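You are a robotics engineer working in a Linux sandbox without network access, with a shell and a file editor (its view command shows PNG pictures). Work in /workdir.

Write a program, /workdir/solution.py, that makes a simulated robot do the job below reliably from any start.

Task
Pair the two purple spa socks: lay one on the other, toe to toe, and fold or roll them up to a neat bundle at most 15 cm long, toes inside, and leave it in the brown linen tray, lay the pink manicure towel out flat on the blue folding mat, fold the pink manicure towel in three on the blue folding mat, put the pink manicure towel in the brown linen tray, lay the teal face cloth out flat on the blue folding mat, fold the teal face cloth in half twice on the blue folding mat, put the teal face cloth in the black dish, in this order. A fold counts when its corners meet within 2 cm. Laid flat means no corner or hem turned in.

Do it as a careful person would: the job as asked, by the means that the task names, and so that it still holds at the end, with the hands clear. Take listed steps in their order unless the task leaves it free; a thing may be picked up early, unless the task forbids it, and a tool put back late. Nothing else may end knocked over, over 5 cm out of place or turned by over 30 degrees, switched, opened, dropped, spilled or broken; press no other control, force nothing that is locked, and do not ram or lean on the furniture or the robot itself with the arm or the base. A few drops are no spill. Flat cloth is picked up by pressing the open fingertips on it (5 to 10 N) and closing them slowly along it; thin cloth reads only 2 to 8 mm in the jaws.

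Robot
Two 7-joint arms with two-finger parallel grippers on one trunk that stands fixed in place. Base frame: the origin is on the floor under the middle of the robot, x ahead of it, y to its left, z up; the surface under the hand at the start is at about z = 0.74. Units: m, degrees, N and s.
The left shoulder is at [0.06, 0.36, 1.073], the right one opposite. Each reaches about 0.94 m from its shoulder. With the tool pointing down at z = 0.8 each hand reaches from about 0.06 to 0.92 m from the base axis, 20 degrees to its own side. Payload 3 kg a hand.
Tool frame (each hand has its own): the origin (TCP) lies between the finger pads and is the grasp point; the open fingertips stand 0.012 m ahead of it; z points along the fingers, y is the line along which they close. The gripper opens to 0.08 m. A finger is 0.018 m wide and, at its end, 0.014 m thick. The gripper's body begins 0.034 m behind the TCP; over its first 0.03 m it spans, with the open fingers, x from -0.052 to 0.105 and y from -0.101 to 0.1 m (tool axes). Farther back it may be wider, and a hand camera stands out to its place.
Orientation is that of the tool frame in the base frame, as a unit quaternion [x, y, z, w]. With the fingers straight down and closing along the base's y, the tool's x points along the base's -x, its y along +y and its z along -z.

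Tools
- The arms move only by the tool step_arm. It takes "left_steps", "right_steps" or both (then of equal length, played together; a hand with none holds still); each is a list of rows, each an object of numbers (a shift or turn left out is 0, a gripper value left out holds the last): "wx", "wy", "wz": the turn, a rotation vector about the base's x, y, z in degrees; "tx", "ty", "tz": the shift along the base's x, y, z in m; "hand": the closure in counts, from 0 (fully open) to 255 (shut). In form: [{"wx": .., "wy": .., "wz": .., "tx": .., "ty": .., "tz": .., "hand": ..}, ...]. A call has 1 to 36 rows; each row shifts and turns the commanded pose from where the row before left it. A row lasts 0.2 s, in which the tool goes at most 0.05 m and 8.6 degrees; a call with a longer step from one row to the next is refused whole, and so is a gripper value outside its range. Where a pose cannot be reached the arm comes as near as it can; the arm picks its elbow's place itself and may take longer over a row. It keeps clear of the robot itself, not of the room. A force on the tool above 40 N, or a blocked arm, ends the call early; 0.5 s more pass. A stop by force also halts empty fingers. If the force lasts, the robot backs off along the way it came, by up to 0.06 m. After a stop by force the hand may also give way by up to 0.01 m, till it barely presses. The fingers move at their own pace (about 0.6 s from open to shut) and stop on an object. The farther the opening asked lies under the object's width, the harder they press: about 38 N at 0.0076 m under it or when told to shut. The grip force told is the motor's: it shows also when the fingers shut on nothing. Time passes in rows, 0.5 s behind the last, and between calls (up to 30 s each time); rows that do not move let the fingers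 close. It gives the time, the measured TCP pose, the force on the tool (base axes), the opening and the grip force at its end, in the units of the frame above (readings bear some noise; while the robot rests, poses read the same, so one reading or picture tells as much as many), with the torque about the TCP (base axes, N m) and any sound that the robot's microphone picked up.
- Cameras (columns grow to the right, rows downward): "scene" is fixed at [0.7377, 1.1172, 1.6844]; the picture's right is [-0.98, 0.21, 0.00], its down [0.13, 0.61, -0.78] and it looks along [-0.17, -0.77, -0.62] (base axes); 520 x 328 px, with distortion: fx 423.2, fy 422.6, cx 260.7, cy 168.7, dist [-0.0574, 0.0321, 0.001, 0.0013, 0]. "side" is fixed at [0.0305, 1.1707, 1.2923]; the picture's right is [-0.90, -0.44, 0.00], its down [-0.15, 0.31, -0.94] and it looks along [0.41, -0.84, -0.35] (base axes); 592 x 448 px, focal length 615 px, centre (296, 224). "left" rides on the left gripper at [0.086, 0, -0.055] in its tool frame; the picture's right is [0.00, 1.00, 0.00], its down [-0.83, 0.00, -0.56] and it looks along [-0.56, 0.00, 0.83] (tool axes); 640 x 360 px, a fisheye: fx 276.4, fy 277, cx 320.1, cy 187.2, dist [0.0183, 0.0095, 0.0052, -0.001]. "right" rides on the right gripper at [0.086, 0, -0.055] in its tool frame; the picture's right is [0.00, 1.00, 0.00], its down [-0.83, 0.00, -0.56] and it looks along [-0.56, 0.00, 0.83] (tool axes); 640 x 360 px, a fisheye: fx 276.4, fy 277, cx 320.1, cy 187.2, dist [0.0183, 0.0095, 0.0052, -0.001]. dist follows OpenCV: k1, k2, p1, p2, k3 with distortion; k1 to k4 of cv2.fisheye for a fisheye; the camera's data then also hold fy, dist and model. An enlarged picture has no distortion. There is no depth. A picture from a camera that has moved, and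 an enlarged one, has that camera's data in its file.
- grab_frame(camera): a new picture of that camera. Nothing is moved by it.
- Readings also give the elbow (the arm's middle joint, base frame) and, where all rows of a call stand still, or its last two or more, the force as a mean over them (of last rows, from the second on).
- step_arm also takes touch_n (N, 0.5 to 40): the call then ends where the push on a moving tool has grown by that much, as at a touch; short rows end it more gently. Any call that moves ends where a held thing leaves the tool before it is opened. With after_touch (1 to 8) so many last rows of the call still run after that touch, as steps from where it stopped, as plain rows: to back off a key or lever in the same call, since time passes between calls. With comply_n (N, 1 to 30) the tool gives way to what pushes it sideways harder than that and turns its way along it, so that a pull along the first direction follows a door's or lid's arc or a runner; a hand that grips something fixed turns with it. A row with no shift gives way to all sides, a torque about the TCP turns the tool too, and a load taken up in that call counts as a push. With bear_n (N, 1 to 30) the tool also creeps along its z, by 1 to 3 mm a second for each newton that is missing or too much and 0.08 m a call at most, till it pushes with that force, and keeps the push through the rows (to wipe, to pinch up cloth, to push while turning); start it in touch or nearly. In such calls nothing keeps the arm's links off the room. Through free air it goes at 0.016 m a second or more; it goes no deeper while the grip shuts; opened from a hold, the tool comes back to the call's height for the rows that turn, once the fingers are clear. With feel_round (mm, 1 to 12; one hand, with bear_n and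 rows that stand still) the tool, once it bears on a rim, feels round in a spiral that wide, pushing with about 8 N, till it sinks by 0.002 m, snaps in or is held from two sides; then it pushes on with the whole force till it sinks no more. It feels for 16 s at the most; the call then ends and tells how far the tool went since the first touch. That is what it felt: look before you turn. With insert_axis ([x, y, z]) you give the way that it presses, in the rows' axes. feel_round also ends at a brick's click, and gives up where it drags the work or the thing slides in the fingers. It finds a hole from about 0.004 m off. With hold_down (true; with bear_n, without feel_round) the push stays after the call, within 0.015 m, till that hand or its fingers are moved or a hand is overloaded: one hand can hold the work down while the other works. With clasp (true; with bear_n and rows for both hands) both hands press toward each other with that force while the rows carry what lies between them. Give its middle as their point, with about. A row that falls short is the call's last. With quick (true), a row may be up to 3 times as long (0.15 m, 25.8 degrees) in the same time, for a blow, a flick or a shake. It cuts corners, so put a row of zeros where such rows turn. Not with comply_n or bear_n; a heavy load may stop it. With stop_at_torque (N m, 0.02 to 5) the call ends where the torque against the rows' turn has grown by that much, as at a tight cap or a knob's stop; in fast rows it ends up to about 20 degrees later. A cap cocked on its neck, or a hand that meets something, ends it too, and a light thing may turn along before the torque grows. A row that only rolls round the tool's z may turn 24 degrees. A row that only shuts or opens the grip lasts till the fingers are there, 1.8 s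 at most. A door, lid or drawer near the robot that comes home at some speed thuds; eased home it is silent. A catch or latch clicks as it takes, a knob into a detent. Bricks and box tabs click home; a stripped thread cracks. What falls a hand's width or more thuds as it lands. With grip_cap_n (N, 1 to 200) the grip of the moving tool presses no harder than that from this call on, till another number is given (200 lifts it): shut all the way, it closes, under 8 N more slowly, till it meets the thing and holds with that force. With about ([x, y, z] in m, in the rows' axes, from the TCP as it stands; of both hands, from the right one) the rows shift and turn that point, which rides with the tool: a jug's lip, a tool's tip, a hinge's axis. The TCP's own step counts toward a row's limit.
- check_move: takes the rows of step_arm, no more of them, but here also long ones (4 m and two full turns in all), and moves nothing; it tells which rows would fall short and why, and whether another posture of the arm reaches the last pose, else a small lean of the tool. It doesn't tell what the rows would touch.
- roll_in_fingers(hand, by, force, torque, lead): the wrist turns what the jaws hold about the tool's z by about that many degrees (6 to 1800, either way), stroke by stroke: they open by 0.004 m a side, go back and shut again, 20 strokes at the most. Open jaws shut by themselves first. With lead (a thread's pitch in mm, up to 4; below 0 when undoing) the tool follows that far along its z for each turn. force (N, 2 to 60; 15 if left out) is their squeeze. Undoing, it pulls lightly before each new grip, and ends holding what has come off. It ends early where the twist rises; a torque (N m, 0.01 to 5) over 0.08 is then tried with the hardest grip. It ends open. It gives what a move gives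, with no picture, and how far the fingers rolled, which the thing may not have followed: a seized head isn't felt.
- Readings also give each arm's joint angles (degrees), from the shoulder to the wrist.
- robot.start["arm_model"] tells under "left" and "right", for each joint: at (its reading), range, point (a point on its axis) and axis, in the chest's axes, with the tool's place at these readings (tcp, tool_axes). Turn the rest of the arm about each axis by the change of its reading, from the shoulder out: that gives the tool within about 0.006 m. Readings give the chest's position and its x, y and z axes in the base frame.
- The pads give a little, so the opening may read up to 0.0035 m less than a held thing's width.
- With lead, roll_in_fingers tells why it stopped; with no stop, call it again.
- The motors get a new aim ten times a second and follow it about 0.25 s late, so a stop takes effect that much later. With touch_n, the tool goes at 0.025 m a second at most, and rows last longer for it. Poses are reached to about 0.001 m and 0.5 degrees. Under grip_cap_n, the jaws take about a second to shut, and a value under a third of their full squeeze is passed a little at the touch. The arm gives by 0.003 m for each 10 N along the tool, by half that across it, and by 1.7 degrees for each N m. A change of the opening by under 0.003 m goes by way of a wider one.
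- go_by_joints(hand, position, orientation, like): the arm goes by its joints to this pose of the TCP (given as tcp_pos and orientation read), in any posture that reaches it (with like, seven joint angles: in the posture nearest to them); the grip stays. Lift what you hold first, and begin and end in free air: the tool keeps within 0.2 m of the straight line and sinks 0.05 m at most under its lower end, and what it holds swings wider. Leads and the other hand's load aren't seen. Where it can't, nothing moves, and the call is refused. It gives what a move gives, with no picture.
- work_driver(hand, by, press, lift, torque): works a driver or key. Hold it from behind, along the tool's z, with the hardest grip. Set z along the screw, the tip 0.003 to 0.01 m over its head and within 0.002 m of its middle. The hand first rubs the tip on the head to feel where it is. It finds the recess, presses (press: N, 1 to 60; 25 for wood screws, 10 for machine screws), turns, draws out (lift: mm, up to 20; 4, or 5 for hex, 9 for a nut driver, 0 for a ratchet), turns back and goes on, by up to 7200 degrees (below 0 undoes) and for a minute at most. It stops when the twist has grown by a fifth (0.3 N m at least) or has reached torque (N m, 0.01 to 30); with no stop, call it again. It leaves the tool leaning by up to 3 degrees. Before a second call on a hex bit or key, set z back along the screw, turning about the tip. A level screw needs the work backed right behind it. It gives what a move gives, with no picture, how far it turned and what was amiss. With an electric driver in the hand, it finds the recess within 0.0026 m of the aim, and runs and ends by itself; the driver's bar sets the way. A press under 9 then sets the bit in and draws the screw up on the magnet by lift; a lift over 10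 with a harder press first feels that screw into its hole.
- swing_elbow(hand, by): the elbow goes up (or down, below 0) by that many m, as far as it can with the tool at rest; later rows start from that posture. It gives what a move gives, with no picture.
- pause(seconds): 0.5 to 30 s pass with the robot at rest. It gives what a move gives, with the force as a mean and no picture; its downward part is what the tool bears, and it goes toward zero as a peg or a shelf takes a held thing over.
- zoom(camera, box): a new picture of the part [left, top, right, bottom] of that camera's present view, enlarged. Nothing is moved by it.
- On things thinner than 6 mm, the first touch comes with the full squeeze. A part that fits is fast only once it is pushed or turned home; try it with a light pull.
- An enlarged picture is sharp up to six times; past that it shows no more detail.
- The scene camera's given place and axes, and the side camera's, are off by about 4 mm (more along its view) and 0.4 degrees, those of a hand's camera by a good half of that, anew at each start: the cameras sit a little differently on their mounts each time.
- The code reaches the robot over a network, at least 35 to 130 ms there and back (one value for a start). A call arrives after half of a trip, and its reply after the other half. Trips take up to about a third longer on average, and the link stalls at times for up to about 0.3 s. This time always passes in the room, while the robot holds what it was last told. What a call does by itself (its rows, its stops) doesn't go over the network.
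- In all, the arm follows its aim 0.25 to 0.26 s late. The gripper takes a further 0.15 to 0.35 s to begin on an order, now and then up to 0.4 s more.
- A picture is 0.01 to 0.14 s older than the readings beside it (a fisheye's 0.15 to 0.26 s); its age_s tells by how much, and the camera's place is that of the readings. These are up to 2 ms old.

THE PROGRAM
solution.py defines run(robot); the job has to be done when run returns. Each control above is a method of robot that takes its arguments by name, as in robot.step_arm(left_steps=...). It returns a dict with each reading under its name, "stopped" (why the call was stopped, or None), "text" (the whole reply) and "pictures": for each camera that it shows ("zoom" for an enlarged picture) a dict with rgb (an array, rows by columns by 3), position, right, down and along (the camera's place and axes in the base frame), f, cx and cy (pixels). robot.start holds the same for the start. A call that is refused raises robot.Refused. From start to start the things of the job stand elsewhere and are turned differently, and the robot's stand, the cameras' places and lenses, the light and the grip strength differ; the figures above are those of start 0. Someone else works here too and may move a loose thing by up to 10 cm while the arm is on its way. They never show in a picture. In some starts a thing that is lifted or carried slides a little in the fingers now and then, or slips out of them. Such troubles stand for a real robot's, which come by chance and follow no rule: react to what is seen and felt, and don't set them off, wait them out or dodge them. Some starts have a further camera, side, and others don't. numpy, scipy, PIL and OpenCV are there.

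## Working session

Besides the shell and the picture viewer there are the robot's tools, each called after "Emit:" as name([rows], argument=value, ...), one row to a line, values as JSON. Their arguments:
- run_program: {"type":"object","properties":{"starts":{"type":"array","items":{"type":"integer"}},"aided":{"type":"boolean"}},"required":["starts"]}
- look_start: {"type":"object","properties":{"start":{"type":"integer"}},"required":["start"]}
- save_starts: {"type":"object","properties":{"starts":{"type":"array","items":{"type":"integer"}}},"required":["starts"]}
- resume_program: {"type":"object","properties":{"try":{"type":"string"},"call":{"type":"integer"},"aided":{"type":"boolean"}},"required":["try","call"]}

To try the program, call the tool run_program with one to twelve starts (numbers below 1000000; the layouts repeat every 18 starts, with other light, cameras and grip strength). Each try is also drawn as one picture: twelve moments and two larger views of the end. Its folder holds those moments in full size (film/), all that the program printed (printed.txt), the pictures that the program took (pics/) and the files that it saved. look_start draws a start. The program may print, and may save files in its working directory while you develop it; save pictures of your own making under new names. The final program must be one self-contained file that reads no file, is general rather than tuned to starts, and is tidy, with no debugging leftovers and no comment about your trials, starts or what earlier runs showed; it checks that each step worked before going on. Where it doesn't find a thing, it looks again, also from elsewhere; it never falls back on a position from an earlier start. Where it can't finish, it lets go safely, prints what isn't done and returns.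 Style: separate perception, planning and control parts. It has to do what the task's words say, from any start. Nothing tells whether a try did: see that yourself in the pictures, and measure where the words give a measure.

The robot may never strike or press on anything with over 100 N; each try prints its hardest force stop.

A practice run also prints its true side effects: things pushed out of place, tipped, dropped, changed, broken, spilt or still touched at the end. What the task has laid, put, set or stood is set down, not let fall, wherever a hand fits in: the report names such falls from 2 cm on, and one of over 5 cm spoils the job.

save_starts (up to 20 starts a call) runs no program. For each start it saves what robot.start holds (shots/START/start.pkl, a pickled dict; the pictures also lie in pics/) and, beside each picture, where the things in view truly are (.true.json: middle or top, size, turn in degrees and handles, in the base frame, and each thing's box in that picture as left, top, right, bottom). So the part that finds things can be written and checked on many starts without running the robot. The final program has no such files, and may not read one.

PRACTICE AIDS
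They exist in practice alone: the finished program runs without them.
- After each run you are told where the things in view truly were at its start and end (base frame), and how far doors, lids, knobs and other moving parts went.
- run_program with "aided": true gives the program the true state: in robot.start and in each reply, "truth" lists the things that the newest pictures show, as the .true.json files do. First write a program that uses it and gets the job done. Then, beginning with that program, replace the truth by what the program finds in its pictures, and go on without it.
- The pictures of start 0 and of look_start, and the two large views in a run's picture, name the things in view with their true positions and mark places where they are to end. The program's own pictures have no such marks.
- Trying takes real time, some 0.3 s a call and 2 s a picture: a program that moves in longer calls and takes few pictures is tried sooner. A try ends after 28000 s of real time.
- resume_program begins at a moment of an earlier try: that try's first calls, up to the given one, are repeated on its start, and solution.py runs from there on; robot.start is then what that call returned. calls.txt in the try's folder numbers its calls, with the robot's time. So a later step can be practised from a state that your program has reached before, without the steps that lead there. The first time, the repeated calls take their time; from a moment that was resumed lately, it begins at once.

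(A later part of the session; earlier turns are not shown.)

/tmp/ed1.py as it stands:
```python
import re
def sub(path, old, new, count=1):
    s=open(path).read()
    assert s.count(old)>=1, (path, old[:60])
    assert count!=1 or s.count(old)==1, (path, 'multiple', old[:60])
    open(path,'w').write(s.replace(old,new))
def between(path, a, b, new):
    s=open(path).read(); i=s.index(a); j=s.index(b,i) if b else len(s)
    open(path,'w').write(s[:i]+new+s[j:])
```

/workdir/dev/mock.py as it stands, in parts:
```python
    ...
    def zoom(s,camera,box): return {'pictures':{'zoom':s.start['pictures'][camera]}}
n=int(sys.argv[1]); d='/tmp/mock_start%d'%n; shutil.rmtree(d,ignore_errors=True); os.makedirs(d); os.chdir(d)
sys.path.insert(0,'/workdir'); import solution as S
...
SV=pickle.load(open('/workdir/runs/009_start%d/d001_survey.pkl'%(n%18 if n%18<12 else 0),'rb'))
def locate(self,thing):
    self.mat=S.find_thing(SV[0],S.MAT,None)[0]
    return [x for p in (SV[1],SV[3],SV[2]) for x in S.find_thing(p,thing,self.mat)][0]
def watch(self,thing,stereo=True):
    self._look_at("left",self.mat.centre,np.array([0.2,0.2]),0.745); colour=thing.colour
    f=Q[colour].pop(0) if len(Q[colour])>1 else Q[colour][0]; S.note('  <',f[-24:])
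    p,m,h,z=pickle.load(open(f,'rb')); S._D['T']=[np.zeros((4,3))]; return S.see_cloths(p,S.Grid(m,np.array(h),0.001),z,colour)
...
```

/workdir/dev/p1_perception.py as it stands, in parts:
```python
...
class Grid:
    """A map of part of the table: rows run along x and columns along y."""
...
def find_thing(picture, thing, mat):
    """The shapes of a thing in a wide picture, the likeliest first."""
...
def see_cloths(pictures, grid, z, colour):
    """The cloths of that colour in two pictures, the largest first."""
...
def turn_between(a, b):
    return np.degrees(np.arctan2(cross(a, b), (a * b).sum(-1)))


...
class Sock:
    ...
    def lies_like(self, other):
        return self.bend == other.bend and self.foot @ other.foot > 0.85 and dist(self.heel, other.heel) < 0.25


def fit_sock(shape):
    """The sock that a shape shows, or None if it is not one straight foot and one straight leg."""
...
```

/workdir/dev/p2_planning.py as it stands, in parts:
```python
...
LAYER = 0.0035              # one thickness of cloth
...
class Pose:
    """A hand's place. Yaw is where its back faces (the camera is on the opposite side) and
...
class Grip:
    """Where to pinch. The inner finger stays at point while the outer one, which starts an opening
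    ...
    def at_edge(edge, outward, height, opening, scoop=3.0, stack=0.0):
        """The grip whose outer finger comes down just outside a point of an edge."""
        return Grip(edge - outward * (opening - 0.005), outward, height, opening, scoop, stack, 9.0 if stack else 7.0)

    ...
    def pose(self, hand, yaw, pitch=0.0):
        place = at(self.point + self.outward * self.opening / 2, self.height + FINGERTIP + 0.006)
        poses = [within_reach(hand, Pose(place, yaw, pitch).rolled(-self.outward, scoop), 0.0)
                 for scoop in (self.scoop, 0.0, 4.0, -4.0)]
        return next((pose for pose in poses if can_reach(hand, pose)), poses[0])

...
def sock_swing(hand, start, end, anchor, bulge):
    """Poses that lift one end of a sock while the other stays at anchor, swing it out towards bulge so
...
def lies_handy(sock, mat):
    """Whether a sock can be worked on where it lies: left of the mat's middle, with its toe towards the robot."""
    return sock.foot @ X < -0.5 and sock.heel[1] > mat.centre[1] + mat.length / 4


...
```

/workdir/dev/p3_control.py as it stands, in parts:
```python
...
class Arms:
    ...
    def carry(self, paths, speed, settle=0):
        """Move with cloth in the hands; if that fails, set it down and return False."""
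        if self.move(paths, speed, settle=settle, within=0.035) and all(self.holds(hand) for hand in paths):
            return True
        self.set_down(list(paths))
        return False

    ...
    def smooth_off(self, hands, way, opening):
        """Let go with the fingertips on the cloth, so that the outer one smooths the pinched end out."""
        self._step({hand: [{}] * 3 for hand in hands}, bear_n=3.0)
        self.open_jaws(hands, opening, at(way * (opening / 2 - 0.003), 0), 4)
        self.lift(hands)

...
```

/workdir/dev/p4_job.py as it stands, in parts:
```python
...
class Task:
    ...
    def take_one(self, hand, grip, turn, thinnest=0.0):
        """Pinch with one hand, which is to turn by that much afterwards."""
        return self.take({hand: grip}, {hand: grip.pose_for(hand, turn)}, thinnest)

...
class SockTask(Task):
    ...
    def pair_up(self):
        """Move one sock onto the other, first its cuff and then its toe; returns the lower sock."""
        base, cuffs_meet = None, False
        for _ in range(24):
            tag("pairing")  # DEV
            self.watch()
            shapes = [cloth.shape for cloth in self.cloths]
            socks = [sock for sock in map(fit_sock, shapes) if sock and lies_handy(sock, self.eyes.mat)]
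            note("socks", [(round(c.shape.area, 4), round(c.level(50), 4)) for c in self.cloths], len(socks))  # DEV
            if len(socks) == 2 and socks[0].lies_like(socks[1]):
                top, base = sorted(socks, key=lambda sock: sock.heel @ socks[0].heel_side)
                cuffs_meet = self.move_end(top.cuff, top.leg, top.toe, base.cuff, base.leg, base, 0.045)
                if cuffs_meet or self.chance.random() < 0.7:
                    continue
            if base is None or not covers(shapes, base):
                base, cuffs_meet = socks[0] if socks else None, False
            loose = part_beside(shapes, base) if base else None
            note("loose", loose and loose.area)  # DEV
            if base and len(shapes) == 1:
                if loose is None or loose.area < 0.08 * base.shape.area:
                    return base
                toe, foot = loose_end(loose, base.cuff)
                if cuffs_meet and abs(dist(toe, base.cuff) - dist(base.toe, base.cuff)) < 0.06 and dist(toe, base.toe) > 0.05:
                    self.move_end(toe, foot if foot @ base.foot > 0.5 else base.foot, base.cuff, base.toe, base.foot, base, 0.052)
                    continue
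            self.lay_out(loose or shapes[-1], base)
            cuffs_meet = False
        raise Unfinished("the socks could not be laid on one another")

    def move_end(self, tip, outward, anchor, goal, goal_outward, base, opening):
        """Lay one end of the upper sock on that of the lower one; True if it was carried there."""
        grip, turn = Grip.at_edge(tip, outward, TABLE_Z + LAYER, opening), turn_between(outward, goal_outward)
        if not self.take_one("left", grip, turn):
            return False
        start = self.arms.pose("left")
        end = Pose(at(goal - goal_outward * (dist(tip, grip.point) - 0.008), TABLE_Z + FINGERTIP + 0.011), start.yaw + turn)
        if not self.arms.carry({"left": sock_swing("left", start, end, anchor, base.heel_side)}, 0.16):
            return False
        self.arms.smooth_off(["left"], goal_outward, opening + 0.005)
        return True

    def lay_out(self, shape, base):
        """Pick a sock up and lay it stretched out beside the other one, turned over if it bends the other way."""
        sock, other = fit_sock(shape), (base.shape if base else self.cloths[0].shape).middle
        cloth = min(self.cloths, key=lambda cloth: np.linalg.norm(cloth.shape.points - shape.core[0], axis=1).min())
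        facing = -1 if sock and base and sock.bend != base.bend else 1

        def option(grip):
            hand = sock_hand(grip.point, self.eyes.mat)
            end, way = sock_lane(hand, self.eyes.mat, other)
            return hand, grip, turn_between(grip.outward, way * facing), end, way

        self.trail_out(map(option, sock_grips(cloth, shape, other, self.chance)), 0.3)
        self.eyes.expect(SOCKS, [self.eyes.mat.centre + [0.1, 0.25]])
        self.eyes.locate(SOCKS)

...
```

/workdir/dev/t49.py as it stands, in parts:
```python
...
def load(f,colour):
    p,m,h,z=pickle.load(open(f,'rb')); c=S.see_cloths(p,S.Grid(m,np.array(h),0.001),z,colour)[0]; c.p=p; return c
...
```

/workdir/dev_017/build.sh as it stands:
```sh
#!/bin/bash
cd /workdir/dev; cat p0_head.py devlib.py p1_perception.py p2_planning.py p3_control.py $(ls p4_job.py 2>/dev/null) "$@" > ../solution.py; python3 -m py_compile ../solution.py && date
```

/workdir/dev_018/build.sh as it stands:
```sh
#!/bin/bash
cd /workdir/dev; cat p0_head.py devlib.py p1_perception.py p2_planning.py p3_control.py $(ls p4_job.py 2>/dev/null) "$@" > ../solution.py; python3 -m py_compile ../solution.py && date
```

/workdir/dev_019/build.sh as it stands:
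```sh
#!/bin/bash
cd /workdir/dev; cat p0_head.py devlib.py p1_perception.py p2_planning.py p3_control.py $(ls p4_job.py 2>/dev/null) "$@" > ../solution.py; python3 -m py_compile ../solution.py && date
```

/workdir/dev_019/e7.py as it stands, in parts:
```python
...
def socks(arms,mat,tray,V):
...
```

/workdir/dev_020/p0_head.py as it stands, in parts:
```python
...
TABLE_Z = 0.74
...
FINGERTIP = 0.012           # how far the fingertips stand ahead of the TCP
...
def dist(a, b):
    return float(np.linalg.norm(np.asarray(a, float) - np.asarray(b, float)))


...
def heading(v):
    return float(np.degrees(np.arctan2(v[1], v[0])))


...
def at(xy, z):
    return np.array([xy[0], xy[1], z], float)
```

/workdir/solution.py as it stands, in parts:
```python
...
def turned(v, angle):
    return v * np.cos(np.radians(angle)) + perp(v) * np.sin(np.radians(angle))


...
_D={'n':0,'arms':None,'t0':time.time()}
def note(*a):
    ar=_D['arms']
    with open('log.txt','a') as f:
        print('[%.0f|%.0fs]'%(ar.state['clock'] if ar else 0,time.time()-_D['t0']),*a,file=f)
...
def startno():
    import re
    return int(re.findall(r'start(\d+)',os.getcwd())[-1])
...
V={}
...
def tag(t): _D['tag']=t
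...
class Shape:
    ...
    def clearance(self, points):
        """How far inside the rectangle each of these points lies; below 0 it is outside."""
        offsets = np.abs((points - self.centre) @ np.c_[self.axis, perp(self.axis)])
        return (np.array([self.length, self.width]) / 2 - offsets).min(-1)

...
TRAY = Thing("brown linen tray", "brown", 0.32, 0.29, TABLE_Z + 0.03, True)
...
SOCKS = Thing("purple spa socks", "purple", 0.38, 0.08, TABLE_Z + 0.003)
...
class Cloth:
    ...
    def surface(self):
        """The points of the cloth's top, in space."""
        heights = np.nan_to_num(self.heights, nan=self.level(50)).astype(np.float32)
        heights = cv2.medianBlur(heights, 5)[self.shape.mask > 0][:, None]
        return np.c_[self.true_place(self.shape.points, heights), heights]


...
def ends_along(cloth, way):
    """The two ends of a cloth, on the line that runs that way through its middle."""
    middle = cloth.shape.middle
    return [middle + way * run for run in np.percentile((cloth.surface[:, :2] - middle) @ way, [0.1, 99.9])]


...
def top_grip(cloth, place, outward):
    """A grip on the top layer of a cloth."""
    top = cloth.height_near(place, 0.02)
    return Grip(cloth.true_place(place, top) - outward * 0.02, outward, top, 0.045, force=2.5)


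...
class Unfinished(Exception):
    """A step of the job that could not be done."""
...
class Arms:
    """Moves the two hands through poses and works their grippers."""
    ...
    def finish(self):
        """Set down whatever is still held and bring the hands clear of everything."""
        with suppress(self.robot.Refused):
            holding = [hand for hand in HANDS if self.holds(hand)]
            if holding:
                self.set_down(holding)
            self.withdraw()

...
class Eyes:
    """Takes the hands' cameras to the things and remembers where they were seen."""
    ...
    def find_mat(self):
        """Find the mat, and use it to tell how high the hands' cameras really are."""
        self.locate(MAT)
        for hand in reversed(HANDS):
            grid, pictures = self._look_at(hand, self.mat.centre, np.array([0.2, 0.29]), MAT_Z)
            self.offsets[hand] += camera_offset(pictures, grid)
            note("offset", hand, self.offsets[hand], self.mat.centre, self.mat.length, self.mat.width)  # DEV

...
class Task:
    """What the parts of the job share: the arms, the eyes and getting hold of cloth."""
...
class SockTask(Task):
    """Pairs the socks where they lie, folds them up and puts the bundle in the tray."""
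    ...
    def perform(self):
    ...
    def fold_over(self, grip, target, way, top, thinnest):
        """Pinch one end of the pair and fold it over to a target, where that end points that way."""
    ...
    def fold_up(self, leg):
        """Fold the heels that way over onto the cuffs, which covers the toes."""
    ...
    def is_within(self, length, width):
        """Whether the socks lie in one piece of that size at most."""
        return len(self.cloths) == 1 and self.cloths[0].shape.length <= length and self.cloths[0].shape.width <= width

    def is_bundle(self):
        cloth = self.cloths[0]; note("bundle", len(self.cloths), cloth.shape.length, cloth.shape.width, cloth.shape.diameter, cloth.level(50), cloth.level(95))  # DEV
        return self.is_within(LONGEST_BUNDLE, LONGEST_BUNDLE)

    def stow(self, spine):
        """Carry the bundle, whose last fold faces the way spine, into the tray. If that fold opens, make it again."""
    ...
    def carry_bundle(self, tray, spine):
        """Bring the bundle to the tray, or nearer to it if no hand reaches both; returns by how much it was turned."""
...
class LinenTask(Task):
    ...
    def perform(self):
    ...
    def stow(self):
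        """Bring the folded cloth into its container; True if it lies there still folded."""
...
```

```bash
cd /workdir/dev && cat > /tmp/e22.py <<'EOF'
exec(open('/tmp/ed1.py').read())
P4='p4_job.py'
sub(P4,'base, cuffs_meet = None, False\n        for','base, moves = None, 0\n        for')
sub(P4,'''            if len(socks) == 2 and socks[0].lies_like(socks[1]):''','''            if len(socks) == 2 and socks[0].lies_like(socks[1]) and moves < 4:''')
sub(P4,'''                cuffs_meet = self.move_end(top.cuff, top.leg, top.toe, base.cuff, base.leg, base, 0.045)
                if cuffs_meet or self.chance.random() < 0.7:
                    continue
''','''                self.move_end(top.cuff, top.leg, top.toe, base.cuff, base.leg, base, 0.045)
                moves += 1
                continue
''')
sub(P4,'base, cuffs_meet = socks[0] if socks else None, False','base, moves = (socks[0] if socks else None), 0')
sub(P4,'if cuffs_meet and abs(','if 0 < moves < 6 and abs(')
sub(P4,'''base.toe, base.foot, base, 0.052)
''','''base.toe, base.foot, base, 0.052)
                    moves += 1
''')
sub(P4,'            cuffs_meet = False\n','            moves = 0\n')
between(P4,'    def move_end(','    def lay_out(','''    def move_end(self, tip, outward, anchor, goal, goal_outward, base, opening):
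        """Lay one end of the upper sock on that of the lower one."""
        hand = "left"
        grip, turn = Grip.at_edge(tip, outward, TABLE_Z + LAYER, opening), turn_between(outward, goal_outward)
        if self.take_one(hand, grip, turn):
            start = self.arms.pose(hand)
            end = Pose(at(goal - goal_outward * (dist(tip, grip.point) - 0.008), TABLE_Z + FINGERTIP + 0.011), start.yaw + turn)
            if self.arms.carry({hand: sock_swing(hand, start, end, anchor, base.heel_side)}, 0.16):
                self.arms.smooth_off([hand], goal_outward, opening + 0.005)

''')
sub('mock.py','self.mat=S.find_thing(SV[0],S.MAT,None)[0]','self.fixtures[S.MAT]=S.find_thing(SV[0],S.MAT,None)[0]\n    for t in (S.TRAY,S.DISH): self.fixtures[t]=[x for p in (SV[1],SV[3],SV[2]) for x in S.find_thing(p,t,self.mat)][0]')
sub('devlib.py','V={}','V=dict(inset=0.0,bite=0.066,scoop=8.0,stack=0.010,trail=0.04,low=0.020,slip=0.023)')
EOF
python3 /tmp/e22.py && ./build.sh r0.py && cat > t50.py <<'EOF'
import sys,glob,pickle,os,numpy as np
sys.path.insert(0,'/workdir'); os.chdir('/tmp'); import solution as S
seen=set()
for d in sorted(glob.glob('/workdir/runs/0{17,19,20}*')+glob.glob('/workdir/runs/017*')+glob.glob('/workdir/runs/018*')+glob.glob('/workdir/runs/019*')+glob.glob('/workdir/runs/020*')):
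    if not os.path.isdir(d): continue
    s=int(d.split('start')[1])
    if s%18 in seen: continue
    f=sorted(glob.glob(d+'/d*_purple.pkl'))
    if not f: continue
    seen.add(s%18)
    mat=S.find_thing(pickle.load(open(sorted(glob.glob(d+'/d*_wide.pkl'))[0],'rb')),S.MAT,None)[0]
    p,m,h,z=pickle.load(open(f[0],'rb')); C=S.see_cloths(p,S.Grid(m,np.array(h),0.001),z,'purple')
    K=[S.fit_sock(c.shape) for c in C]
    print(s%18,[(round(S.heading(k.foot)),(k.heel-mat.centre).round(3).tolist(),k.toe.round(2).tolist(),S.lies_handy(k,mat)) if k else None for k in K])
EOF
python3 t50.py; NOADJ=1 python3 mock.py 2 017_start38 | cut -c1-150 | tail -60
```

```text
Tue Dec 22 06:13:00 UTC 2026
12 [(156, [0.042, 0.434], [0.29, 0.43], np.True_), (153, [0.037, 0.309], [0.29, 0.31], np.True_)]
14 [(157, [0.046, 0.429], [0.3, 0.47], np.True_), (154, [0.042, 0.304], [0.3, 0.36], np.True_)]
16 [(156, [0.043, 0.428], [0.35, 0.43], np.True_), (154, [0.038, 0.304], [0.35, 0.31], np.True_)]
0 [(157, [0.047, 0.425], [0.35, 0.47], np.True_), (153, [0.042, 0.3], [0.35, 0.36], np.True_)]
2 [(157, [0.048, 0.432], [0.35, 0.52], np.True_), (154, [0.044, 0.306], [0.35, 0.41], np.True_)]
4 [(157, [0.048, 0.426], [0.3, 0.47], np.True_), (154, [0.044, 0.301], [0.3, 0.35], np.True_)]
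1 [(156, [0.047, 0.426], [0.3, 0.47], np.True_), (153, [0.042, 0.301], [0.3, 0.36], np.True_)]
3 [(157, [0.042, 0.43], [0.29, 0.38], np.True_), (154, [0.038, 0.304], [0.29, 0.26], np.True_)]
5 [(157, [0.043, 0.423], [0.3, 0.47], np.True_), (154, [0.04, 0.298], [0.3, 0.35], np.True_)]
6 [(157, [0.043, 0.426], [0.29, 0.47], np.True_), (154, [0.04, 0.301], [0.3, 0.35], np.True_)]
8 [(156, [0.04, 0.43], [0.3, 0.53], np.True_), (153, [0.036, 0.305], [0.3, 0.41], np.True_)]
9 [(156, [0.045, 0.427], [0.3, 0.47], np.True_), (154, [0.041, 0.302], [0.3, 0.36], np.True_)]
11 [(157, [0.051, 0.43], [0.3, 0.47], np.True_), (154, [0.046, 0.306], [0.3, 0.36], np.True_)]
13 [(157, [0.041, 0.427], [0.34, 0.42], np.True_), (154, [0.037, 0.303], [0.35, 0.31], np.True_)]
15 [(156, [0.039, 0.43], [0.34, 0.42], np.True_), (154, [0.035, 0.305], [0.34, 0.31], np.True_)]
17 [(157, [0.039, 0.425], [0.29, 0.42], np.True_), (154, [0.035, 0.3], [0.29, 0.31], np.True_)]
[1167|35s] trail out right [ 0.8445 -0.3569] 2.5 -77 [0.4865 0.1338]
[1174|35s] pinch {'right': (0.7854, 0.009, 30, 2.5)}
[1190|35s]   < 17_start38/d042_teal.pkl
[1190|35s] flat? 0.291 [0.119 0.158 0.119 0.124] stray 0.0094 ridge 0.0162 base 0.7638 [37, 42, 19, 18, 0]
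[1190|35s] trail out right [ 0.8383 -0.3795] 2.5 -70 [0.4865 0.1338]
[1197|35s] pinch {'right': (0.7852, 0.009, 30, 2.5)}
[1213|35s]   < 17_start38/d042_teal.pkl
[1213|35s] flat? 0.291 [0.119 0.158 0.119 0.124] stray 0.0094 ridge 0.0162 base 0.7638 [37, 42, 19, 18, 0]
[1213|35s] trail out right [ 0.8025 -0.3435] 2.5 -13 [0.4865 0.1338]
[1220|35s] pinch {'right': (0.7932, 0.009, 30, 2.5)}
[1235|36s]   < 17_start38/d042_teal.pkl
[1235|36s] flat? 0.291 [0.119 0.158 0.119 0.124] stray 0.0094 ridge 0.0162 base 0.7638 [37, 42, 19, 18, 0]
[1235|36s] trail out right [ 0.8052 -0.3606] 2.5 98 [0.4865 0.1338]
[1242|36s] pinch {'right': (0.7851, 0.009, 30, 2.5)}
[1260|36s]   < 17_start38/d042_teal.pkl
[1260|36s] flat? 0.291 [0.119 0.158 0.119 0.124] stray 0.0094 ridge 0.0162 base 0.7638 [37, 42, 19, 18, 0]
[1260|36s] trail out right [ 0.8163 -0.3644] 2.5 -23 [0.4865 0.1338]
[1267|36s] pinch {'right': (0.785, 0.009, 30, 2.5)}
[1283|36s]   < 17_start38/d042_teal.pkl
[1283|36s] flat? 0.291 [0.119 0.158 0.119 0.124] stray 0.0094 ridge 0.0162 base 0.7638 [37, 42, 19, 18, 0]
[1283|36s] trail out right [ 0.8071 -0.3623] 2.5 140 [0.4865 0.1338]
[1290|36s] pinch {'right': (0.7877, 0.009, 30, 2.5)}
[1308|37s]   < 17_start38/d042_teal.pkl
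[1308|37s] flat? 0.291 [0.119 0.158 0.119 0.124] stray 0.0094 ridge 0.0162 base 0.7638 [37, 42, 19, 18, 0]
[1308|37s] trail out right [ 0.8183 -0.3682] 2.5 -59 [0.4865 0.1338]
[1315|37s] pinch {'right': (0.7847, 0.009, 30, 2.5)}
[1330|37s]   < 17_start38/d042_teal.pkl
[1330|37s] flat? 0.291 [0.119 0.158 0.119 0.124] stray 0.0094 ridge 0.0162 base 0.7638 [37, 42, 19, 18, 0]
[1330|37s] trail out right [ 0.7837 -0.3547] 2.5 52 [0.4865 0.1338]
[1337|37s] pinch {'right': (0.7876, 0.009, 30, 2.5)}
[1353|37s]   < 17_start38/d042_teal.pkl
[1353|37s] flat? 0.291 [0.119 0.158 0.119 0.124] stray 0.0094 ridge 0.0162 base 0.7638 [37, 42, 19, 18, 0]
[1353|37s] trail out right [ 0.81   -0.3514] 2.5 -40 [0.4865 0.1338]
[1360|37s] pinch {'right': (0.7871, 0.009, 30, 2.5)}
[1376|37s]   < 17_start38/d042_teal.pkl
[1376|38s] flat? 0.291 [0.119 0.158 0.119 0.124] stray 0.0094 ridge 0.0162 base 0.7638 [37, 42, 19, 18, 0]
[1376|38s] trail out right [ 0.8011 -0.4028] 2.5 21 [0.4865 0.1338]
[1383|38s] pinch {'right': (0.7847, 0.009, 30, 2.5)}
[1398|38s]   < 17_start38/d042_teal.pkl
[1398|38s] flat? 0.291 [0.119 0.158 0.119 0.124] stray 0.0094 ridge 0.0162 base 0.7638 [37, 42, 19, 18, 0]
[1398|38s] trail out right [ 0.8208 -0.3666] 2.5 -93 [0.4865 0.1338]
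[1405|38s] pinch {'right': (0.7839, 0.009, 30, 2.5)}
[1422|38s]   < 17_start38/d042_teal.pkl
[1422|38s] flat? 0.291 [0.119 0.158 0.119 0.124] stray 0.0094 ridge 0.0162 base 0.7638 [37, 42, 19, 18, 0]
[1422|38s] trail out right [ 0.8253 -0.3925] 2.5 -35 [0.4865 0.1338]
[1429|38s] pinch {'right': (0.7858, 0.009, 30, 2.5)}
[1445|38s]   < 17_start38/d042_teal.pkl
[1445|39s] flat? 0.291 [0.119 0.158 0.119 0.124] stray 0.0094 ridge 0.0162 base 0.7638 [37, 42, 19, 18, 0]
[1445|39s] trail out right [ 0.8009 -0.3795] 2.5 24 [0.4865 0.1338]
[1452|39s] pinch {'right': (0.7846, 0.009, 30, 2.5)}
[1467|39s]   < 17_start38/d042_teal.pkl
[1467|39s] flat? 0.291 [0.119 0.158 0.119 0.124] stray 0.0094 ridge 0.0162 base 0.7638 [37, 42, 19, 18, 0]
[1467|39s] trail out right [ 0.8021 -0.3443] 2.5 -87 [0.4865 0.1338]
[1474|39s] pinch {'right': (0.7879, 0.009, 30, 2.5)}
[1491|39s]   < 17_start38/d042_teal.pkl
[1491|39s] flat? 0.291 [0.119 0.158 0.119 0.124] stray 0.0094 ridge 0.0162 base 0.7638 [37, 42, 19, 18, 0]
[1491|39s] trail out right [ 0.7805 -0.3257] 2.5 131 [0.4865 0.1338]
[1498|39s] pinch {'right': (0.7866, 0.009, 30, 2.5)}

calls 701
```

```bash
cd /workdir/dev && cat > r18.py <<'EOF'
_w=Task.watch
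def _watch(self):
    if time.time()-_D['t0']>V.get('wall',4000): raise Unfinished('time cap')
    return _w(self)
Task.watch=_watch
_c=Grip.clears
Grip.clears=lambda s,c: V.get('norim') or _c(s,c)
VAR={'P':dict(inset=0.0,bite=0.066,scoop=8.0,stack=0.010,trail=0.04,low=0.020,slip=0.023),
     'Q':dict(inset=0.0,bite=0.08,scoop=6.0,stack=0.008,trail=0.03,low=0.016,slip=0.03),
     'R':dict(inset=0.01,bite=0.08,scoop=3.0,stack=0.0,trail=0.02,low=0.016,slip=0.03),
     'S':dict(inset=0.0,bite=0.056,scoop=8.0,stack=0.010,trail=0.05,low=0.024,slip=0.023)}
def stress(socks,eyes):
    V['norim']=1; sp=_D['spine']; sp=_D['spine']=turned(sp,socks.carry_bundle(eyes.fixtures[TRAY],sp)); V['norim']=0
    tag('stress'); socks.watch(); ok=socks.is_bundle(); note('STRESS',ok,'clear %.3f'%eyes.fixtures[TRAY].clearance(socks.cloths[0].surface[:,:2]).min()); return ok
def run(robot):
    s=startno(); k=[72,73,74,77,78,80,81,83,85,86,87,88].index(s); v='PQRS'[k%4]; V.update(VAR[v]); note('VARIANT',v)
    try:
        arms=Arms(robot); eyes=Eyes(robot,arms); eyes.find_mat()
        socks=SockTask(arms,eyes)
        socks.perform(); note('SOCKS done')
        ok=stress(socks,eyes)
        if ok and k%3==0:
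            c=socks.cloths[0]; sp=_D['spine']; heel,_=ends_along(c,sp)
            g=replace(top_grip(c,heel+sp*0.03,-sp),force=5.0); note('OPEN'); V['norim']=1
            socks.fold_over(g,heel+sp*0.18,sp,TABLE_Z+0.02,0.0); V['norim']=0; tag('opened'); socks.watch(); ok=socks.is_bundle()
        if not ok:
            ok=socks.is_within(0.24,0.14) and socks.fold_up(-_D['spine']); note('REFOLD',ok)
            if ok:
                note('RESTOW',socks.stow(_D['spine']))
                while stress(socks,eyes): pass
        note('RECOVERY'); eyes.locate(SOCKS); socks.perform(); note('SOCKS done again')
        while stress(socks,eyes): pass
    except Exception: note(traceback.format_exc())
    arms.finish(); note('END')
EOF
sed -i 's/^n=int(sys.argv\[1\]); d=/n=int(sys.argv[1]); d=/' mock.py; ./build.sh r18.py && sed 's/V.get(.wall.,4000)/25/' -i ../solution.py && NOADJ=1 python3 mock.py 72 019_start72 | cut -c1-150 | head -90; ./build.sh r18.py
```

```text
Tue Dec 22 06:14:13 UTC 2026
[0|0s] VARIANT P
[4|1s] offset right 0.0 [ 0.4785 -0.033 ] 0.477 0.336
[9|1s] offset left 0.0 [ 0.4785 -0.033 ] 0.477 0.336
[12|1s]   < _start72/d002_purple.pkl
[12|2s] socks [(0.0291, 0.7476), (0.029, 0.7478)] 2
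[20|2s] pinch {'left': (0.7615, 0.009, 30, 7.0)}
[34|2s]   < _start72/d003_purple.pkl
[34|3s] socks [(0.0409, 0.7518)] 0
[34|3s] loose 0.0102825
[41|3s] pinch {'left': (0.7615, 0.009, 30, 7.0)}
[55|3s]   < _start72/d004_purple.pkl
[55|3s] socks [(0.0296, 0.7547)] 1
[55|3s] loose None
[63|3s] pinch {'left': (0.765, 0.009, 30, 7.0)}
[73|3s]   < _start72/d005_purple.pkl
[73|4s] half 0.2228978992585777 0.09821943783777314
[81|4s] pinch {'left': (0.773, 0.009, 30, 7.0)}
[90|4s]   < _start72/d006_purple.pkl
[90|4s] bundle 1 0.12581239307441866 0.11063697392095691 0.14197949883209102 0.788809297323227 0.7975121823698282
[90|5s] clearance -0.7146355743339047
[98|5s] pinch {'left': (0.7849, 0.009, 30, 9.0)}
[101|5s] pic 1 carried
[102|5s] down 0 [0.3935 0.2555]
[110|5s]   < _start72/d008_purple.pkl
[110|5s] bundle 1 0.11576884618841504 0.10131894473201229 0.12717215381938596 0.7983483952581882 0.8041213929247112
[110|6s] clearance -0.38070461473846384
[118|6s] pinch {'right': (0.7849, 0.009, 30, 9.0)}
[123|6s] pic 2 carried
[125|6s] down 0 [ 0.3969 -0.4821]
[133|6s]   < _start72/d011_purple.pkl
[133|6s] bundle 1 0.11699999999999999 0.09200000000000003 0.12328688176268716 0.802083924677223 0.8147285114079714
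[133|7s] clearance 0.0442973954342266
[133|7s] SOCKS done
[141|7s] pinch {'right': (0.7849, 0.009, 30, 9.0)}
[143|7s] pic 3 carried
[145|7s] down 0 [ 0.3969 -0.4821]
[153|7s]   < _start72/d011_purple.pkl
[153|7s] bundle 1 0.11699999999999999 0.09200000000000003 0.12328688176268716 0.802083924677223 0.8147285114079714
[153|7s] STRESS True clear 0.044
[153|7s] OPEN
[160|7s] pinch {'right': (0.8184, 0.009, 30, 5.0)}
[169|7s]   < _start72/d011_purple.pkl
[169|7s] bundle 1 0.11699999999999999 0.09200000000000003 0.12328688176268716 0.802083924677223 0.8147285114079714
[169|7s] RECOVERY
[173|8s]   < _start72/d011_purple.pkl
[173|8s] socks [(0.0086, 0.8021)] 0
[173|8s] loose None
[173|8s] trail out right [ 0.4179 -0.4386] 2.5 14 [0.4785 0.117 ]
[180|8s] pinch {'right': (0.8191, 0.009, 30, 2.5)}
[194|9s]   < _start72/d011_purple.pkl
[194|9s] socks [(0.0086, 0.8021)] 0
[194|9s] loose None
[194|9s] trail out right [ 0.4179 -0.4386] 2.5 14 [0.4785 0.117 ]
[201|9s] pinch {'right': (0.8191, 0.009, 30, 2.5)}
[216|10s]   < _start72/d011_purple.pkl
[216|10s] socks [(0.0086, 0.8021)] 0
[216|10s] loose None
[216|10s] trail out right [ 0.4157 -0.4258] 2.5 165 [0.4785 0.117 ]
[223|10s] pinch {'right': (0.8284, 0.009, 30, 2.5)}
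[242|11s]   < _start72/d011_purple.pkl
[242|11s] socks [(0.0086, 0.8021)] 0
[242|11s] loose None
[242|11s] trail out right [ 0.4155 -0.4261] 2.5 164 [0.4785 0.117 ]
[249|11s] pinch {'right': (0.8284, 0.009, 30, 2.5)}
[268|12s]   < _start72/d011_purple.pkl
[268|12s] socks [(0.0086, 0.8021)] 0
[268|12s] loose None
[268|12s] trail out right [ 0.4179 -0.4386] 2.5 14 [0.4785 0.117 ]
[275|12s] pinch {'right': (0.8191, 0.009, 30, 2.5)}
[289|12s]   < _start72/d011_purple.pkl
[289|12s] socks [(0.0086, 0.8021)] 0
[289|12s] loose None
[289|13s] trail out right [ 0.418  -0.4389] 2.5 13 [0.4785 0.117 ]
[296|13s] pinch {'right': (0.8191, 0.009, 30, 2.5)}
[311|13s]   < _start72/d011_purple.pkl
[311|14s] socks [(0.0086, 0.8021)] 0
[311|14s] loose None
[311|14s] trail out right [ 0.4179 -0.4386] 2.5 14 [0.4785 0.117 ]
[318|14s] pinch {'right': (0.8191, 0.009, 30, 2.5)}
[332|14s]   < _start72/d011_purple.pkl
[332|15s] socks [(0.0086, 0.8021)] 0
[332|15s] loose None
[332|15s] trail out right [ 0.4179 -0.4386] 2.5 14 [0.4785 0.117 ]
[339|15s] pinch {'right': (0.8191, 0.009, 30, 2.5)}
[354|15s]   < _start72/d011_purple.pkl
[354|15s] socks [(0.0086, 0.8021)] 0
[354|15s] loose None
[354|15s] trail out right [ 0.4155 -0.4261] 2.5 164 [0.4785 0.117 ]
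[361|15s] pinch {'right': (0.8284, 0.009, 30, 2.5)}
[380|16s]   < _start72/d011_purple.pkl
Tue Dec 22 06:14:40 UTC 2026
```

Emit:
run_program(starts=[72,73,74,77,78,80,81,83,85,86,87,88], aided=true)

```text
start 72: the program ran to its end; ended at 451 s after 292 calls; force stops 0; side effects: none; picture: runs/021_start72/film.png
truly, at the start (base frame, m): brown linen tray top [0.469, -0.494, 0.744], turned 6.0 degrees; purple spa sock middle [0.521, 0.444, 0.743]; purple spa sock middle [0.52, 0.319, 0.743]; pink manicure towel middle [0.761, 0.143, 0.763]; blue folding mat top [0.48, -0.03, 0.743], turned -90.0 degrees; teal face cloth middle [0.805, -0.108, 0.759]; black dish top [0.798, -0.37, 0.744], turned 60.0 degrees; black dish middle [0.798, -0.37, 0.752], turned 60.0 degrees; brown linen tray middle [0.469, -0.494, 0.755], turned 6.0 degrees
truly, at the end (base frame, m): brown linen tray top [0.469, -0.503, 0.744], turned 6.0 degrees; purple spa sock middle [0.414, -0.502, 0.763]; purple spa sock middle [0.397, -0.503, 0.761]; pink manicure towel middle [0.761, 0.143, 0.763]; blue folding mat top [0.48, -0.03, 0.743], turned -90.0 degrees; teal face cloth middle [0.805, -0.108, 0.759]; black dish top [0.798, -0.37, 0.744], turned 60.0 degrees; brown linen tray middle [0.469, -0.503, 0.755], turned 6.0 degrees

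start 73: the program ran to its end; ended at 535 s after 338 calls; force stops 3, the hardest at 40 N; side effects: none; picture: runs/021_start73/film.png
truly, at the start (base frame, m): brown linen tray top [0.425, -0.445, 0.744], turned -90.0 degrees; purple spa sock middle [0.471, 0.444, 0.743]; purple spa sock middle [0.47, 0.319, 0.743]; pink manicure towel middle [0.711, 0.143, 0.763]; blue folding mat top [0.43, -0.03, 0.743], turned -90.0 degrees; teal face cloth middle [0.704, -0.082, 0.758]; black dish top [0.79, -0.332, 0.744], turned 136.0 degrees; black dish middle [0.79, -0.332, 0.752], turned 136.0 degrees; brown linen tray middle [0.425, -0.445, 0.755], turned -90.0 degrees
truly, at the end (base frame, m): brown linen tray top [0.427, -0.423, 0.744], turned -93.0 degrees; purple spa sock middle [0.332, -0.397, 0.767]; purple spa sock middle [0.359, -0.395, 0.766]; pink manicure towel middle [0.711, 0.143, 0.763]; blue folding mat top [0.43, -0.03, 0.743], turned -90.0 degrees; teal face cloth middle [0.704, -0.082, 0.758]; black dish top [0.79, -0.332, 0.744], turned 136.0 degrees; brown linen tray middle [0.427, -0.423, 0.755], turned -93.0 degrees

start 74: the program ran to its end; ended at 640 s after 472 calls; force stops 0; side effects: none; picture: runs/021_start74/film.png
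truly, at the start (base frame, m): brown linen tray top [0.457, -0.391, 0.744], turned -179.0 degrees; purple spa sock middle [0.521, 0.494, 0.743]; purple spa sock middle [0.52, 0.369, 0.743]; pink manicure towel middle [0.818, 0.235, 0.762]; blue folding mat top [0.48, 0.02, 0.743], turned -90.0 degrees; teal face cloth middle [0.793, -0.073, 0.757]; black dish top [0.815, -0.354, 0.744], turned -90.0 degrees; brown linen tray middle [0.457, -0.391, 0.755], turned -179.0 degrees; black dish middle [0.815, -0.354, 0.752], turned -90.0 degrees
truly, at the end (base frame, m): brown linen tray top [0.457, -0.392, 0.744], turned -180.0 degrees; purple spa sock middle [0.386, -0.335, 0.762]; purple spa sock middle [0.376, -0.345, 0.755]; pink manicure towel middle [0.818, 0.235, 0.762]; blue folding mat top [0.48, 0.02, 0.743], turned -90.0 degrees; teal face cloth middle [0.793, -0.073, 0.757]; black dish top [0.815, -0.354, 0.744], turned -90.0 degrees; brown linen tray middle [0.457, -0.392, 0.755], turned -180.0 degrees

start 77: the program ran to its end; ended at 393 s after 259 calls; force stops 1, the hardest at 40 N; side effects: none; picture: runs/021_start77/film.png
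truly, at the start (base frame, m): brown linen tray top [0.425, -0.445, 0.744], turned -90.0 degrees; purple spa sock middle [0.471, 0.444, 0.743]; purple spa sock middle [0.47, 0.319, 0.743]; pink manicure towel middle [0.711, 0.143, 0.763]; blue folding mat top [0.43, -0.03, 0.743], turned -90.0 degrees; teal face cloth middle [0.73, -0.115, 0.758]; black dish top [0.754, -0.412, 0.744], turned -109.0 degrees; black dish middle [0.754, -0.412, 0.752], turned -109.0 degrees; brown linen tray middle [0.425, -0.445, 0.755], turned -90.0 degrees
truly, at the end (base frame, m): brown linen tray top [0.422, -0.464, 0.744], turned -88.0 degrees; purple spa sock middle [0.436, 0.462, 0.745]; purple spa sock middle [0.341, -0.515, 0.751]; pink manicure towel middle [0.711, 0.143, 0.763]; blue folding mat top [0.43, -0.03, 0.743], turned -90.0 degrees; teal face cloth middle [0.73, -0.115, 0.758]; black dish top [0.754, -0.412, 0.744], turned -109.0 degrees; brown linen tray middle [0.422, -0.464, 0.755], turned -88.0 degrees

start 78: the program ran to its end; ended at 646 s after 357 calls; force stops 0; side effects: none; picture: runs/021_start78/film.png
truly, at the start (base frame, m): brown linen tray top [0.425, -0.445, 0.744], turned -90.0 degrees; purple spa sock middle [0.471, 0.444, 0.743]; purple spa sock middle [0.47, 0.319, 0.743]; pink manicure towel middle [0.766, 0.172, 0.763]; blue folding mat top [0.43, -0.03, 0.743], turned -90.0 degrees; teal face cloth middle [0.714, -0.106, 0.758]; black dish top [0.792, -0.381, 0.744], turned -144.0 degrees; brown linen tray middle [0.425, -0.445, 0.755], turned -90.0 degrees; black dish middle [0.792, -0.381, 0.752], turned -144.0 degrees
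truly, at the end (base frame, m): brown linen tray top [0.425, -0.445, 0.744], turned -90.0 degrees; purple spa sock middle [0.448, 0.481, 0.747]; purple spa sock middle [0.468, 0.336, 0.747]; pink manicure towel middle [0.766, 0.172, 0.763]; blue folding mat top [0.43, -0.03, 0.743], turned -90.0 degrees; teal face cloth middle [0.714, -0.106, 0.758]; black dish top [0.792, -0.381, 0.744], turned -144.0 degrees; brown linen tray middle [0.425, -0.445, 0.755], turned -90.0 degrees

start 80: the program ran to its end; ended at 622 s after 356 calls; force stops 0; side effects: none; picture: runs/021_start80/film.png
truly, at the start (base frame, m): brown linen tray top [0.425, -0.395, 0.744], turned -90.0 degrees; purple spa sock middle [0.471, 0.494, 0.743]; purple spa sock middle [0.47, 0.369, 0.743]; pink manicure towel middle [0.712, 0.193, 0.763]; blue folding mat top [0.43, 0.02, 0.743], turned -90.0 degrees; teal face cloth middle [0.718, -0.036, 0.757]; black dish top [0.754, -0.255, 0.744], turned 102.0 degrees; brown linen tray middle [0.425, -0.395, 0.755], turned -90.0 degrees; black dish middle [0.754, -0.255, 0.752], turned 102.0 degrees
truly, at the end (base frame, m): brown linen tray top [0.425, -0.37, 0.744], turned -92.0 degrees; purple spa sock middle [0.455, 0.517, 0.746]; purple spa sock middle [0.475, 0.36, 0.744]; pink manicure towel middle [0.712, 0.193, 0.763]; blue folding mat top [0.43, 0.02, 0.743], turned -90.0 degrees; teal face cloth middle [0.718, -0.036, 0.757]; black dish top [0.754, -0.255, 0.744], turned 102.0 degrees; brown linen tray middle [0.425, -0.37, 0.755], turned -92.0 degrees

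start 81: the program ran to its end; ended at 326 s after 228 calls; force stops 4, the hardest at 40 N; side effects: none; picture: runs/021_start81/film.png
truly, at the start (base frame, m): brown linen tray top [0.425, -0.445, 0.744], turned -90.0 degrees; purple spa sock middle [0.471, 0.444, 0.743]; purple spa sock middle [0.47, 0.319, 0.743]; pink manicure towel middle [0.773, 0.175, 0.762]; blue folding mat top [0.43, -0.03, 0.743], turned -90.0 degrees; teal face cloth middle [0.775, -0.064, 0.757]; black dish top [0.725, -0.402, 0.744], turned 14.0 degrees; black dish middle [0.725, -0.402, 0.752], turned 14.0 degrees; brown linen tray middle [0.425, -0.445, 0.755], turned -90.0 degrees
truly, at the end (base frame, m): brown linen tray top [0.425, -0.445, 0.744], turned -90.0 degrees; purple spa sock middle [0.321, -0.431, 0.766]; purple spa sock middle [0.319, -0.43, 0.76]; pink manicure towel middle [0.773, 0.175, 0.762]; blue folding mat top [0.43, -0.03, 0.743], turned -90.0 degrees; teal face cloth middle [0.775, -0.064, 0.757]; black dish top [0.725, -0.402, 0.744], turned 14.0 degrees; brown linen tray middle [0.425, -0.445, 0.755], turned -90.0 degrees

start 83: the program ran to its end; ended at 617 s after 366 calls; force stops 0; side effects: none; picture: runs/021_start83/film.png
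truly, at the start (base frame, m): brown linen tray top [0.425, -0.445, 0.744], turned -90.0 degrees; purple spa sock middle [0.471, 0.444, 0.743]; purple spa sock middle [0.47, 0.319, 0.743]; pink manicure towel middle [0.711, 0.143, 0.763]; blue folding mat top [0.43, -0.03, 0.743], turned -90.0 degrees; teal face cloth middle [0.758, -0.076, 0.757]; black dish top [0.744, -0.333, 0.744], turned -88.0 degrees; black dish middle [0.744, -0.333, 0.752], turned -88.0 degrees; brown linen tray middle [0.425, -0.445, 0.755], turned -90.0 degrees
truly, at the end (base frame, m): brown linen tray top [0.425, -0.445, 0.744], turned -90.0 degrees; purple spa sock middle [0.433, 0.325, 0.746]; purple spa sock middle [0.455, 0.449, 0.746]; pink manicure towel middle [0.711, 0.143, 0.763]; blue folding mat top [0.43, -0.03, 0.743], turned -90.0 degrees; teal face cloth middle [0.758, -0.076, 0.757]; black dish top [0.744, -0.333, 0.744], turned -88.0 degrees; brown linen tray middle [0.425, -0.445, 0.755], turned -90.0 degrees

start 85: the program ran to its end; ended at 578 s after 341 calls; force stops 0; side effects: none; picture: runs/021_start85/film.png
truly, at the start (base frame, m): brown linen tray top [0.481, -0.552, 0.744], turned -92.0 degrees; purple spa sock middle [0.521, 0.394, 0.743]; purple spa sock middle [0.519, 0.269, 0.743]; pink manicure towel middle [0.761, 0.094, 0.763]; blue folding mat top [0.48, -0.08, 0.743], turned -90.0 degrees; teal face cloth middle [0.771, -0.164, 0.757]; black dish top [0.843, -0.431, 0.744], turned -9.0 degrees; brown linen tray middle [0.481, -0.552, 0.755], turned -92.0 degrees
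truly, at the end (base frame, m): brown linen tray top [0.481, -0.552, 0.744], turned -92.0 degrees; purple spa sock middle [0.49, 0.426, 0.748]; purple spa sock middle [0.508, 0.259, 0.744]; pink manicure towel middle [0.761, 0.094, 0.763]; blue folding mat top [0.48, -0.08, 0.743], turned -90.0 degrees; teal face cloth middle [0.771, -0.164, 0.757]; black dish top [0.843, -0.431, 0.744], turned -9.0 degrees; brown linen tray middle [0.481, -0.552, 0.755], turned -92.0 degrees

start 86: the program ran to its end; ended at 432 s after 274 calls; force stops 0; side effects: none; picture: runs/021_start86/film.png
truly, at the start (base frame, m): brown linen tray top [0.437, -0.453, 0.744], turned -4.0 degrees; purple spa sock middle [0.471, 0.444, 0.743]; purple spa sock middle [0.47, 0.319, 0.743]; pink manicure towel middle [0.711, 0.143, 0.763]; blue folding mat top [0.43, -0.03, 0.743], turned -90.0 degrees; teal face cloth middle [0.741, -0.096, 0.756]; black dish top [0.772, -0.437, 0.744], turned -63.0 degrees; brown linen tray middle [0.437, -0.453, 0.755], turned -4.0 degrees; black dish middle [0.772, -0.437, 0.752], turned -63.0 degrees
truly, at the end (base frame, m): brown linen tray top [0.434, -0.46, 0.744], turned -3.0 degrees; purple spa sock middle [0.345, 0.248, 0.76]; purple spa sock middle [0.353, 0.261, 0.761]; pink manicure towel middle [0.711, 0.143, 0.763]; blue folding mat top [0.43, -0.03, 0.743], turned -90.0 degrees; teal face cloth middle [0.741, -0.096, 0.756]; black dish top [0.772, -0.437, 0.744], turned -63.0 degrees; brown linen tray middle [0.434, -0.46, 0.755], turned -3.0 degrees

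start 87: the program ran to its end; ended at 446 s after 292 calls; force stops 0; side effects: none; picture: runs/021_start87/film.png
truly, at the start (base frame, m): brown linen tray top [0.475, -0.495, 0.744], turned -90.0 degrees; purple spa sock middle [0.521, 0.394, 0.743]; purple spa sock middle [0.52, 0.269, 0.743]; pink manicure towel middle [0.761, 0.093, 0.763]; blue folding mat top [0.48, -0.08, 0.743], turned -90.0 degrees; teal face cloth middle [0.745, -0.145, 0.757]; black dish top [0.836, -0.426, 0.744], turned 90.0 degrees; brown linen tray middle [0.475, -0.495, 0.755], turned -90.0 degrees
truly, at the end (base frame, m): brown linen tray top [0.475, -0.495, 0.744], turned -90.0 degrees; purple spa sock middle [0.402, -0.479, 0.759]; purple spa sock middle [0.403, -0.483, 0.756]; pink manicure towel middle [0.761, 0.093, 0.763]; blue folding mat top [0.48, -0.08, 0.743], turned -90.0 degrees; teal face cloth middle [0.745, -0.145, 0.757]; black dish top [0.836, -0.426, 0.744], turned 90.0 degrees; brown linen tray middle [0.475, -0.495, 0.755], turned -90.0 degrees

start 88: the program ran to its end; ended at 600 s after 362 calls; force stops 0; side effects: none; picture: runs/021_start88/film.png
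truly, at the start (base frame, m): brown linen tray top [0.475, -0.495, 0.744], turned -90.0 degrees; purple spa sock middle [0.521, 0.394, 0.743]; purple spa sock middle [0.52, 0.269, 0.743]; pink manicure towel middle [0.761, 0.093, 0.763]; blue folding mat top [0.48, -0.08, 0.743], turned -90.0 degrees; teal face cloth middle [0.768, -0.136, 0.757]; black dish top [0.778, -0.363, 0.744], turned 98.0 degrees; black dish middle [0.778, -0.363, 0.752], turned 98.0 degrees; brown linen tray middle [0.475, -0.495, 0.755], turned -90.0 degrees
truly, at the end (base frame, m): brown linen tray top [0.475, -0.495, 0.744], turned -90.0 degrees; purple spa sock middle [0.494, 0.434, 0.748]; purple spa sock middle [0.479, 0.349, 0.75]; pink manicure towel middle [0.761, 0.093, 0.763]; blue folding mat top [0.48, -0.08, 0.743], turned -90.0 degrees; teal face cloth middle [0.768, -0.136, 0.757]; black dish top [0.778, -0.363, 0.744], turned 98.0 degrees; brown linen tray middle [0.475, -0.495, 0.755], turned -90.0 degrees
```

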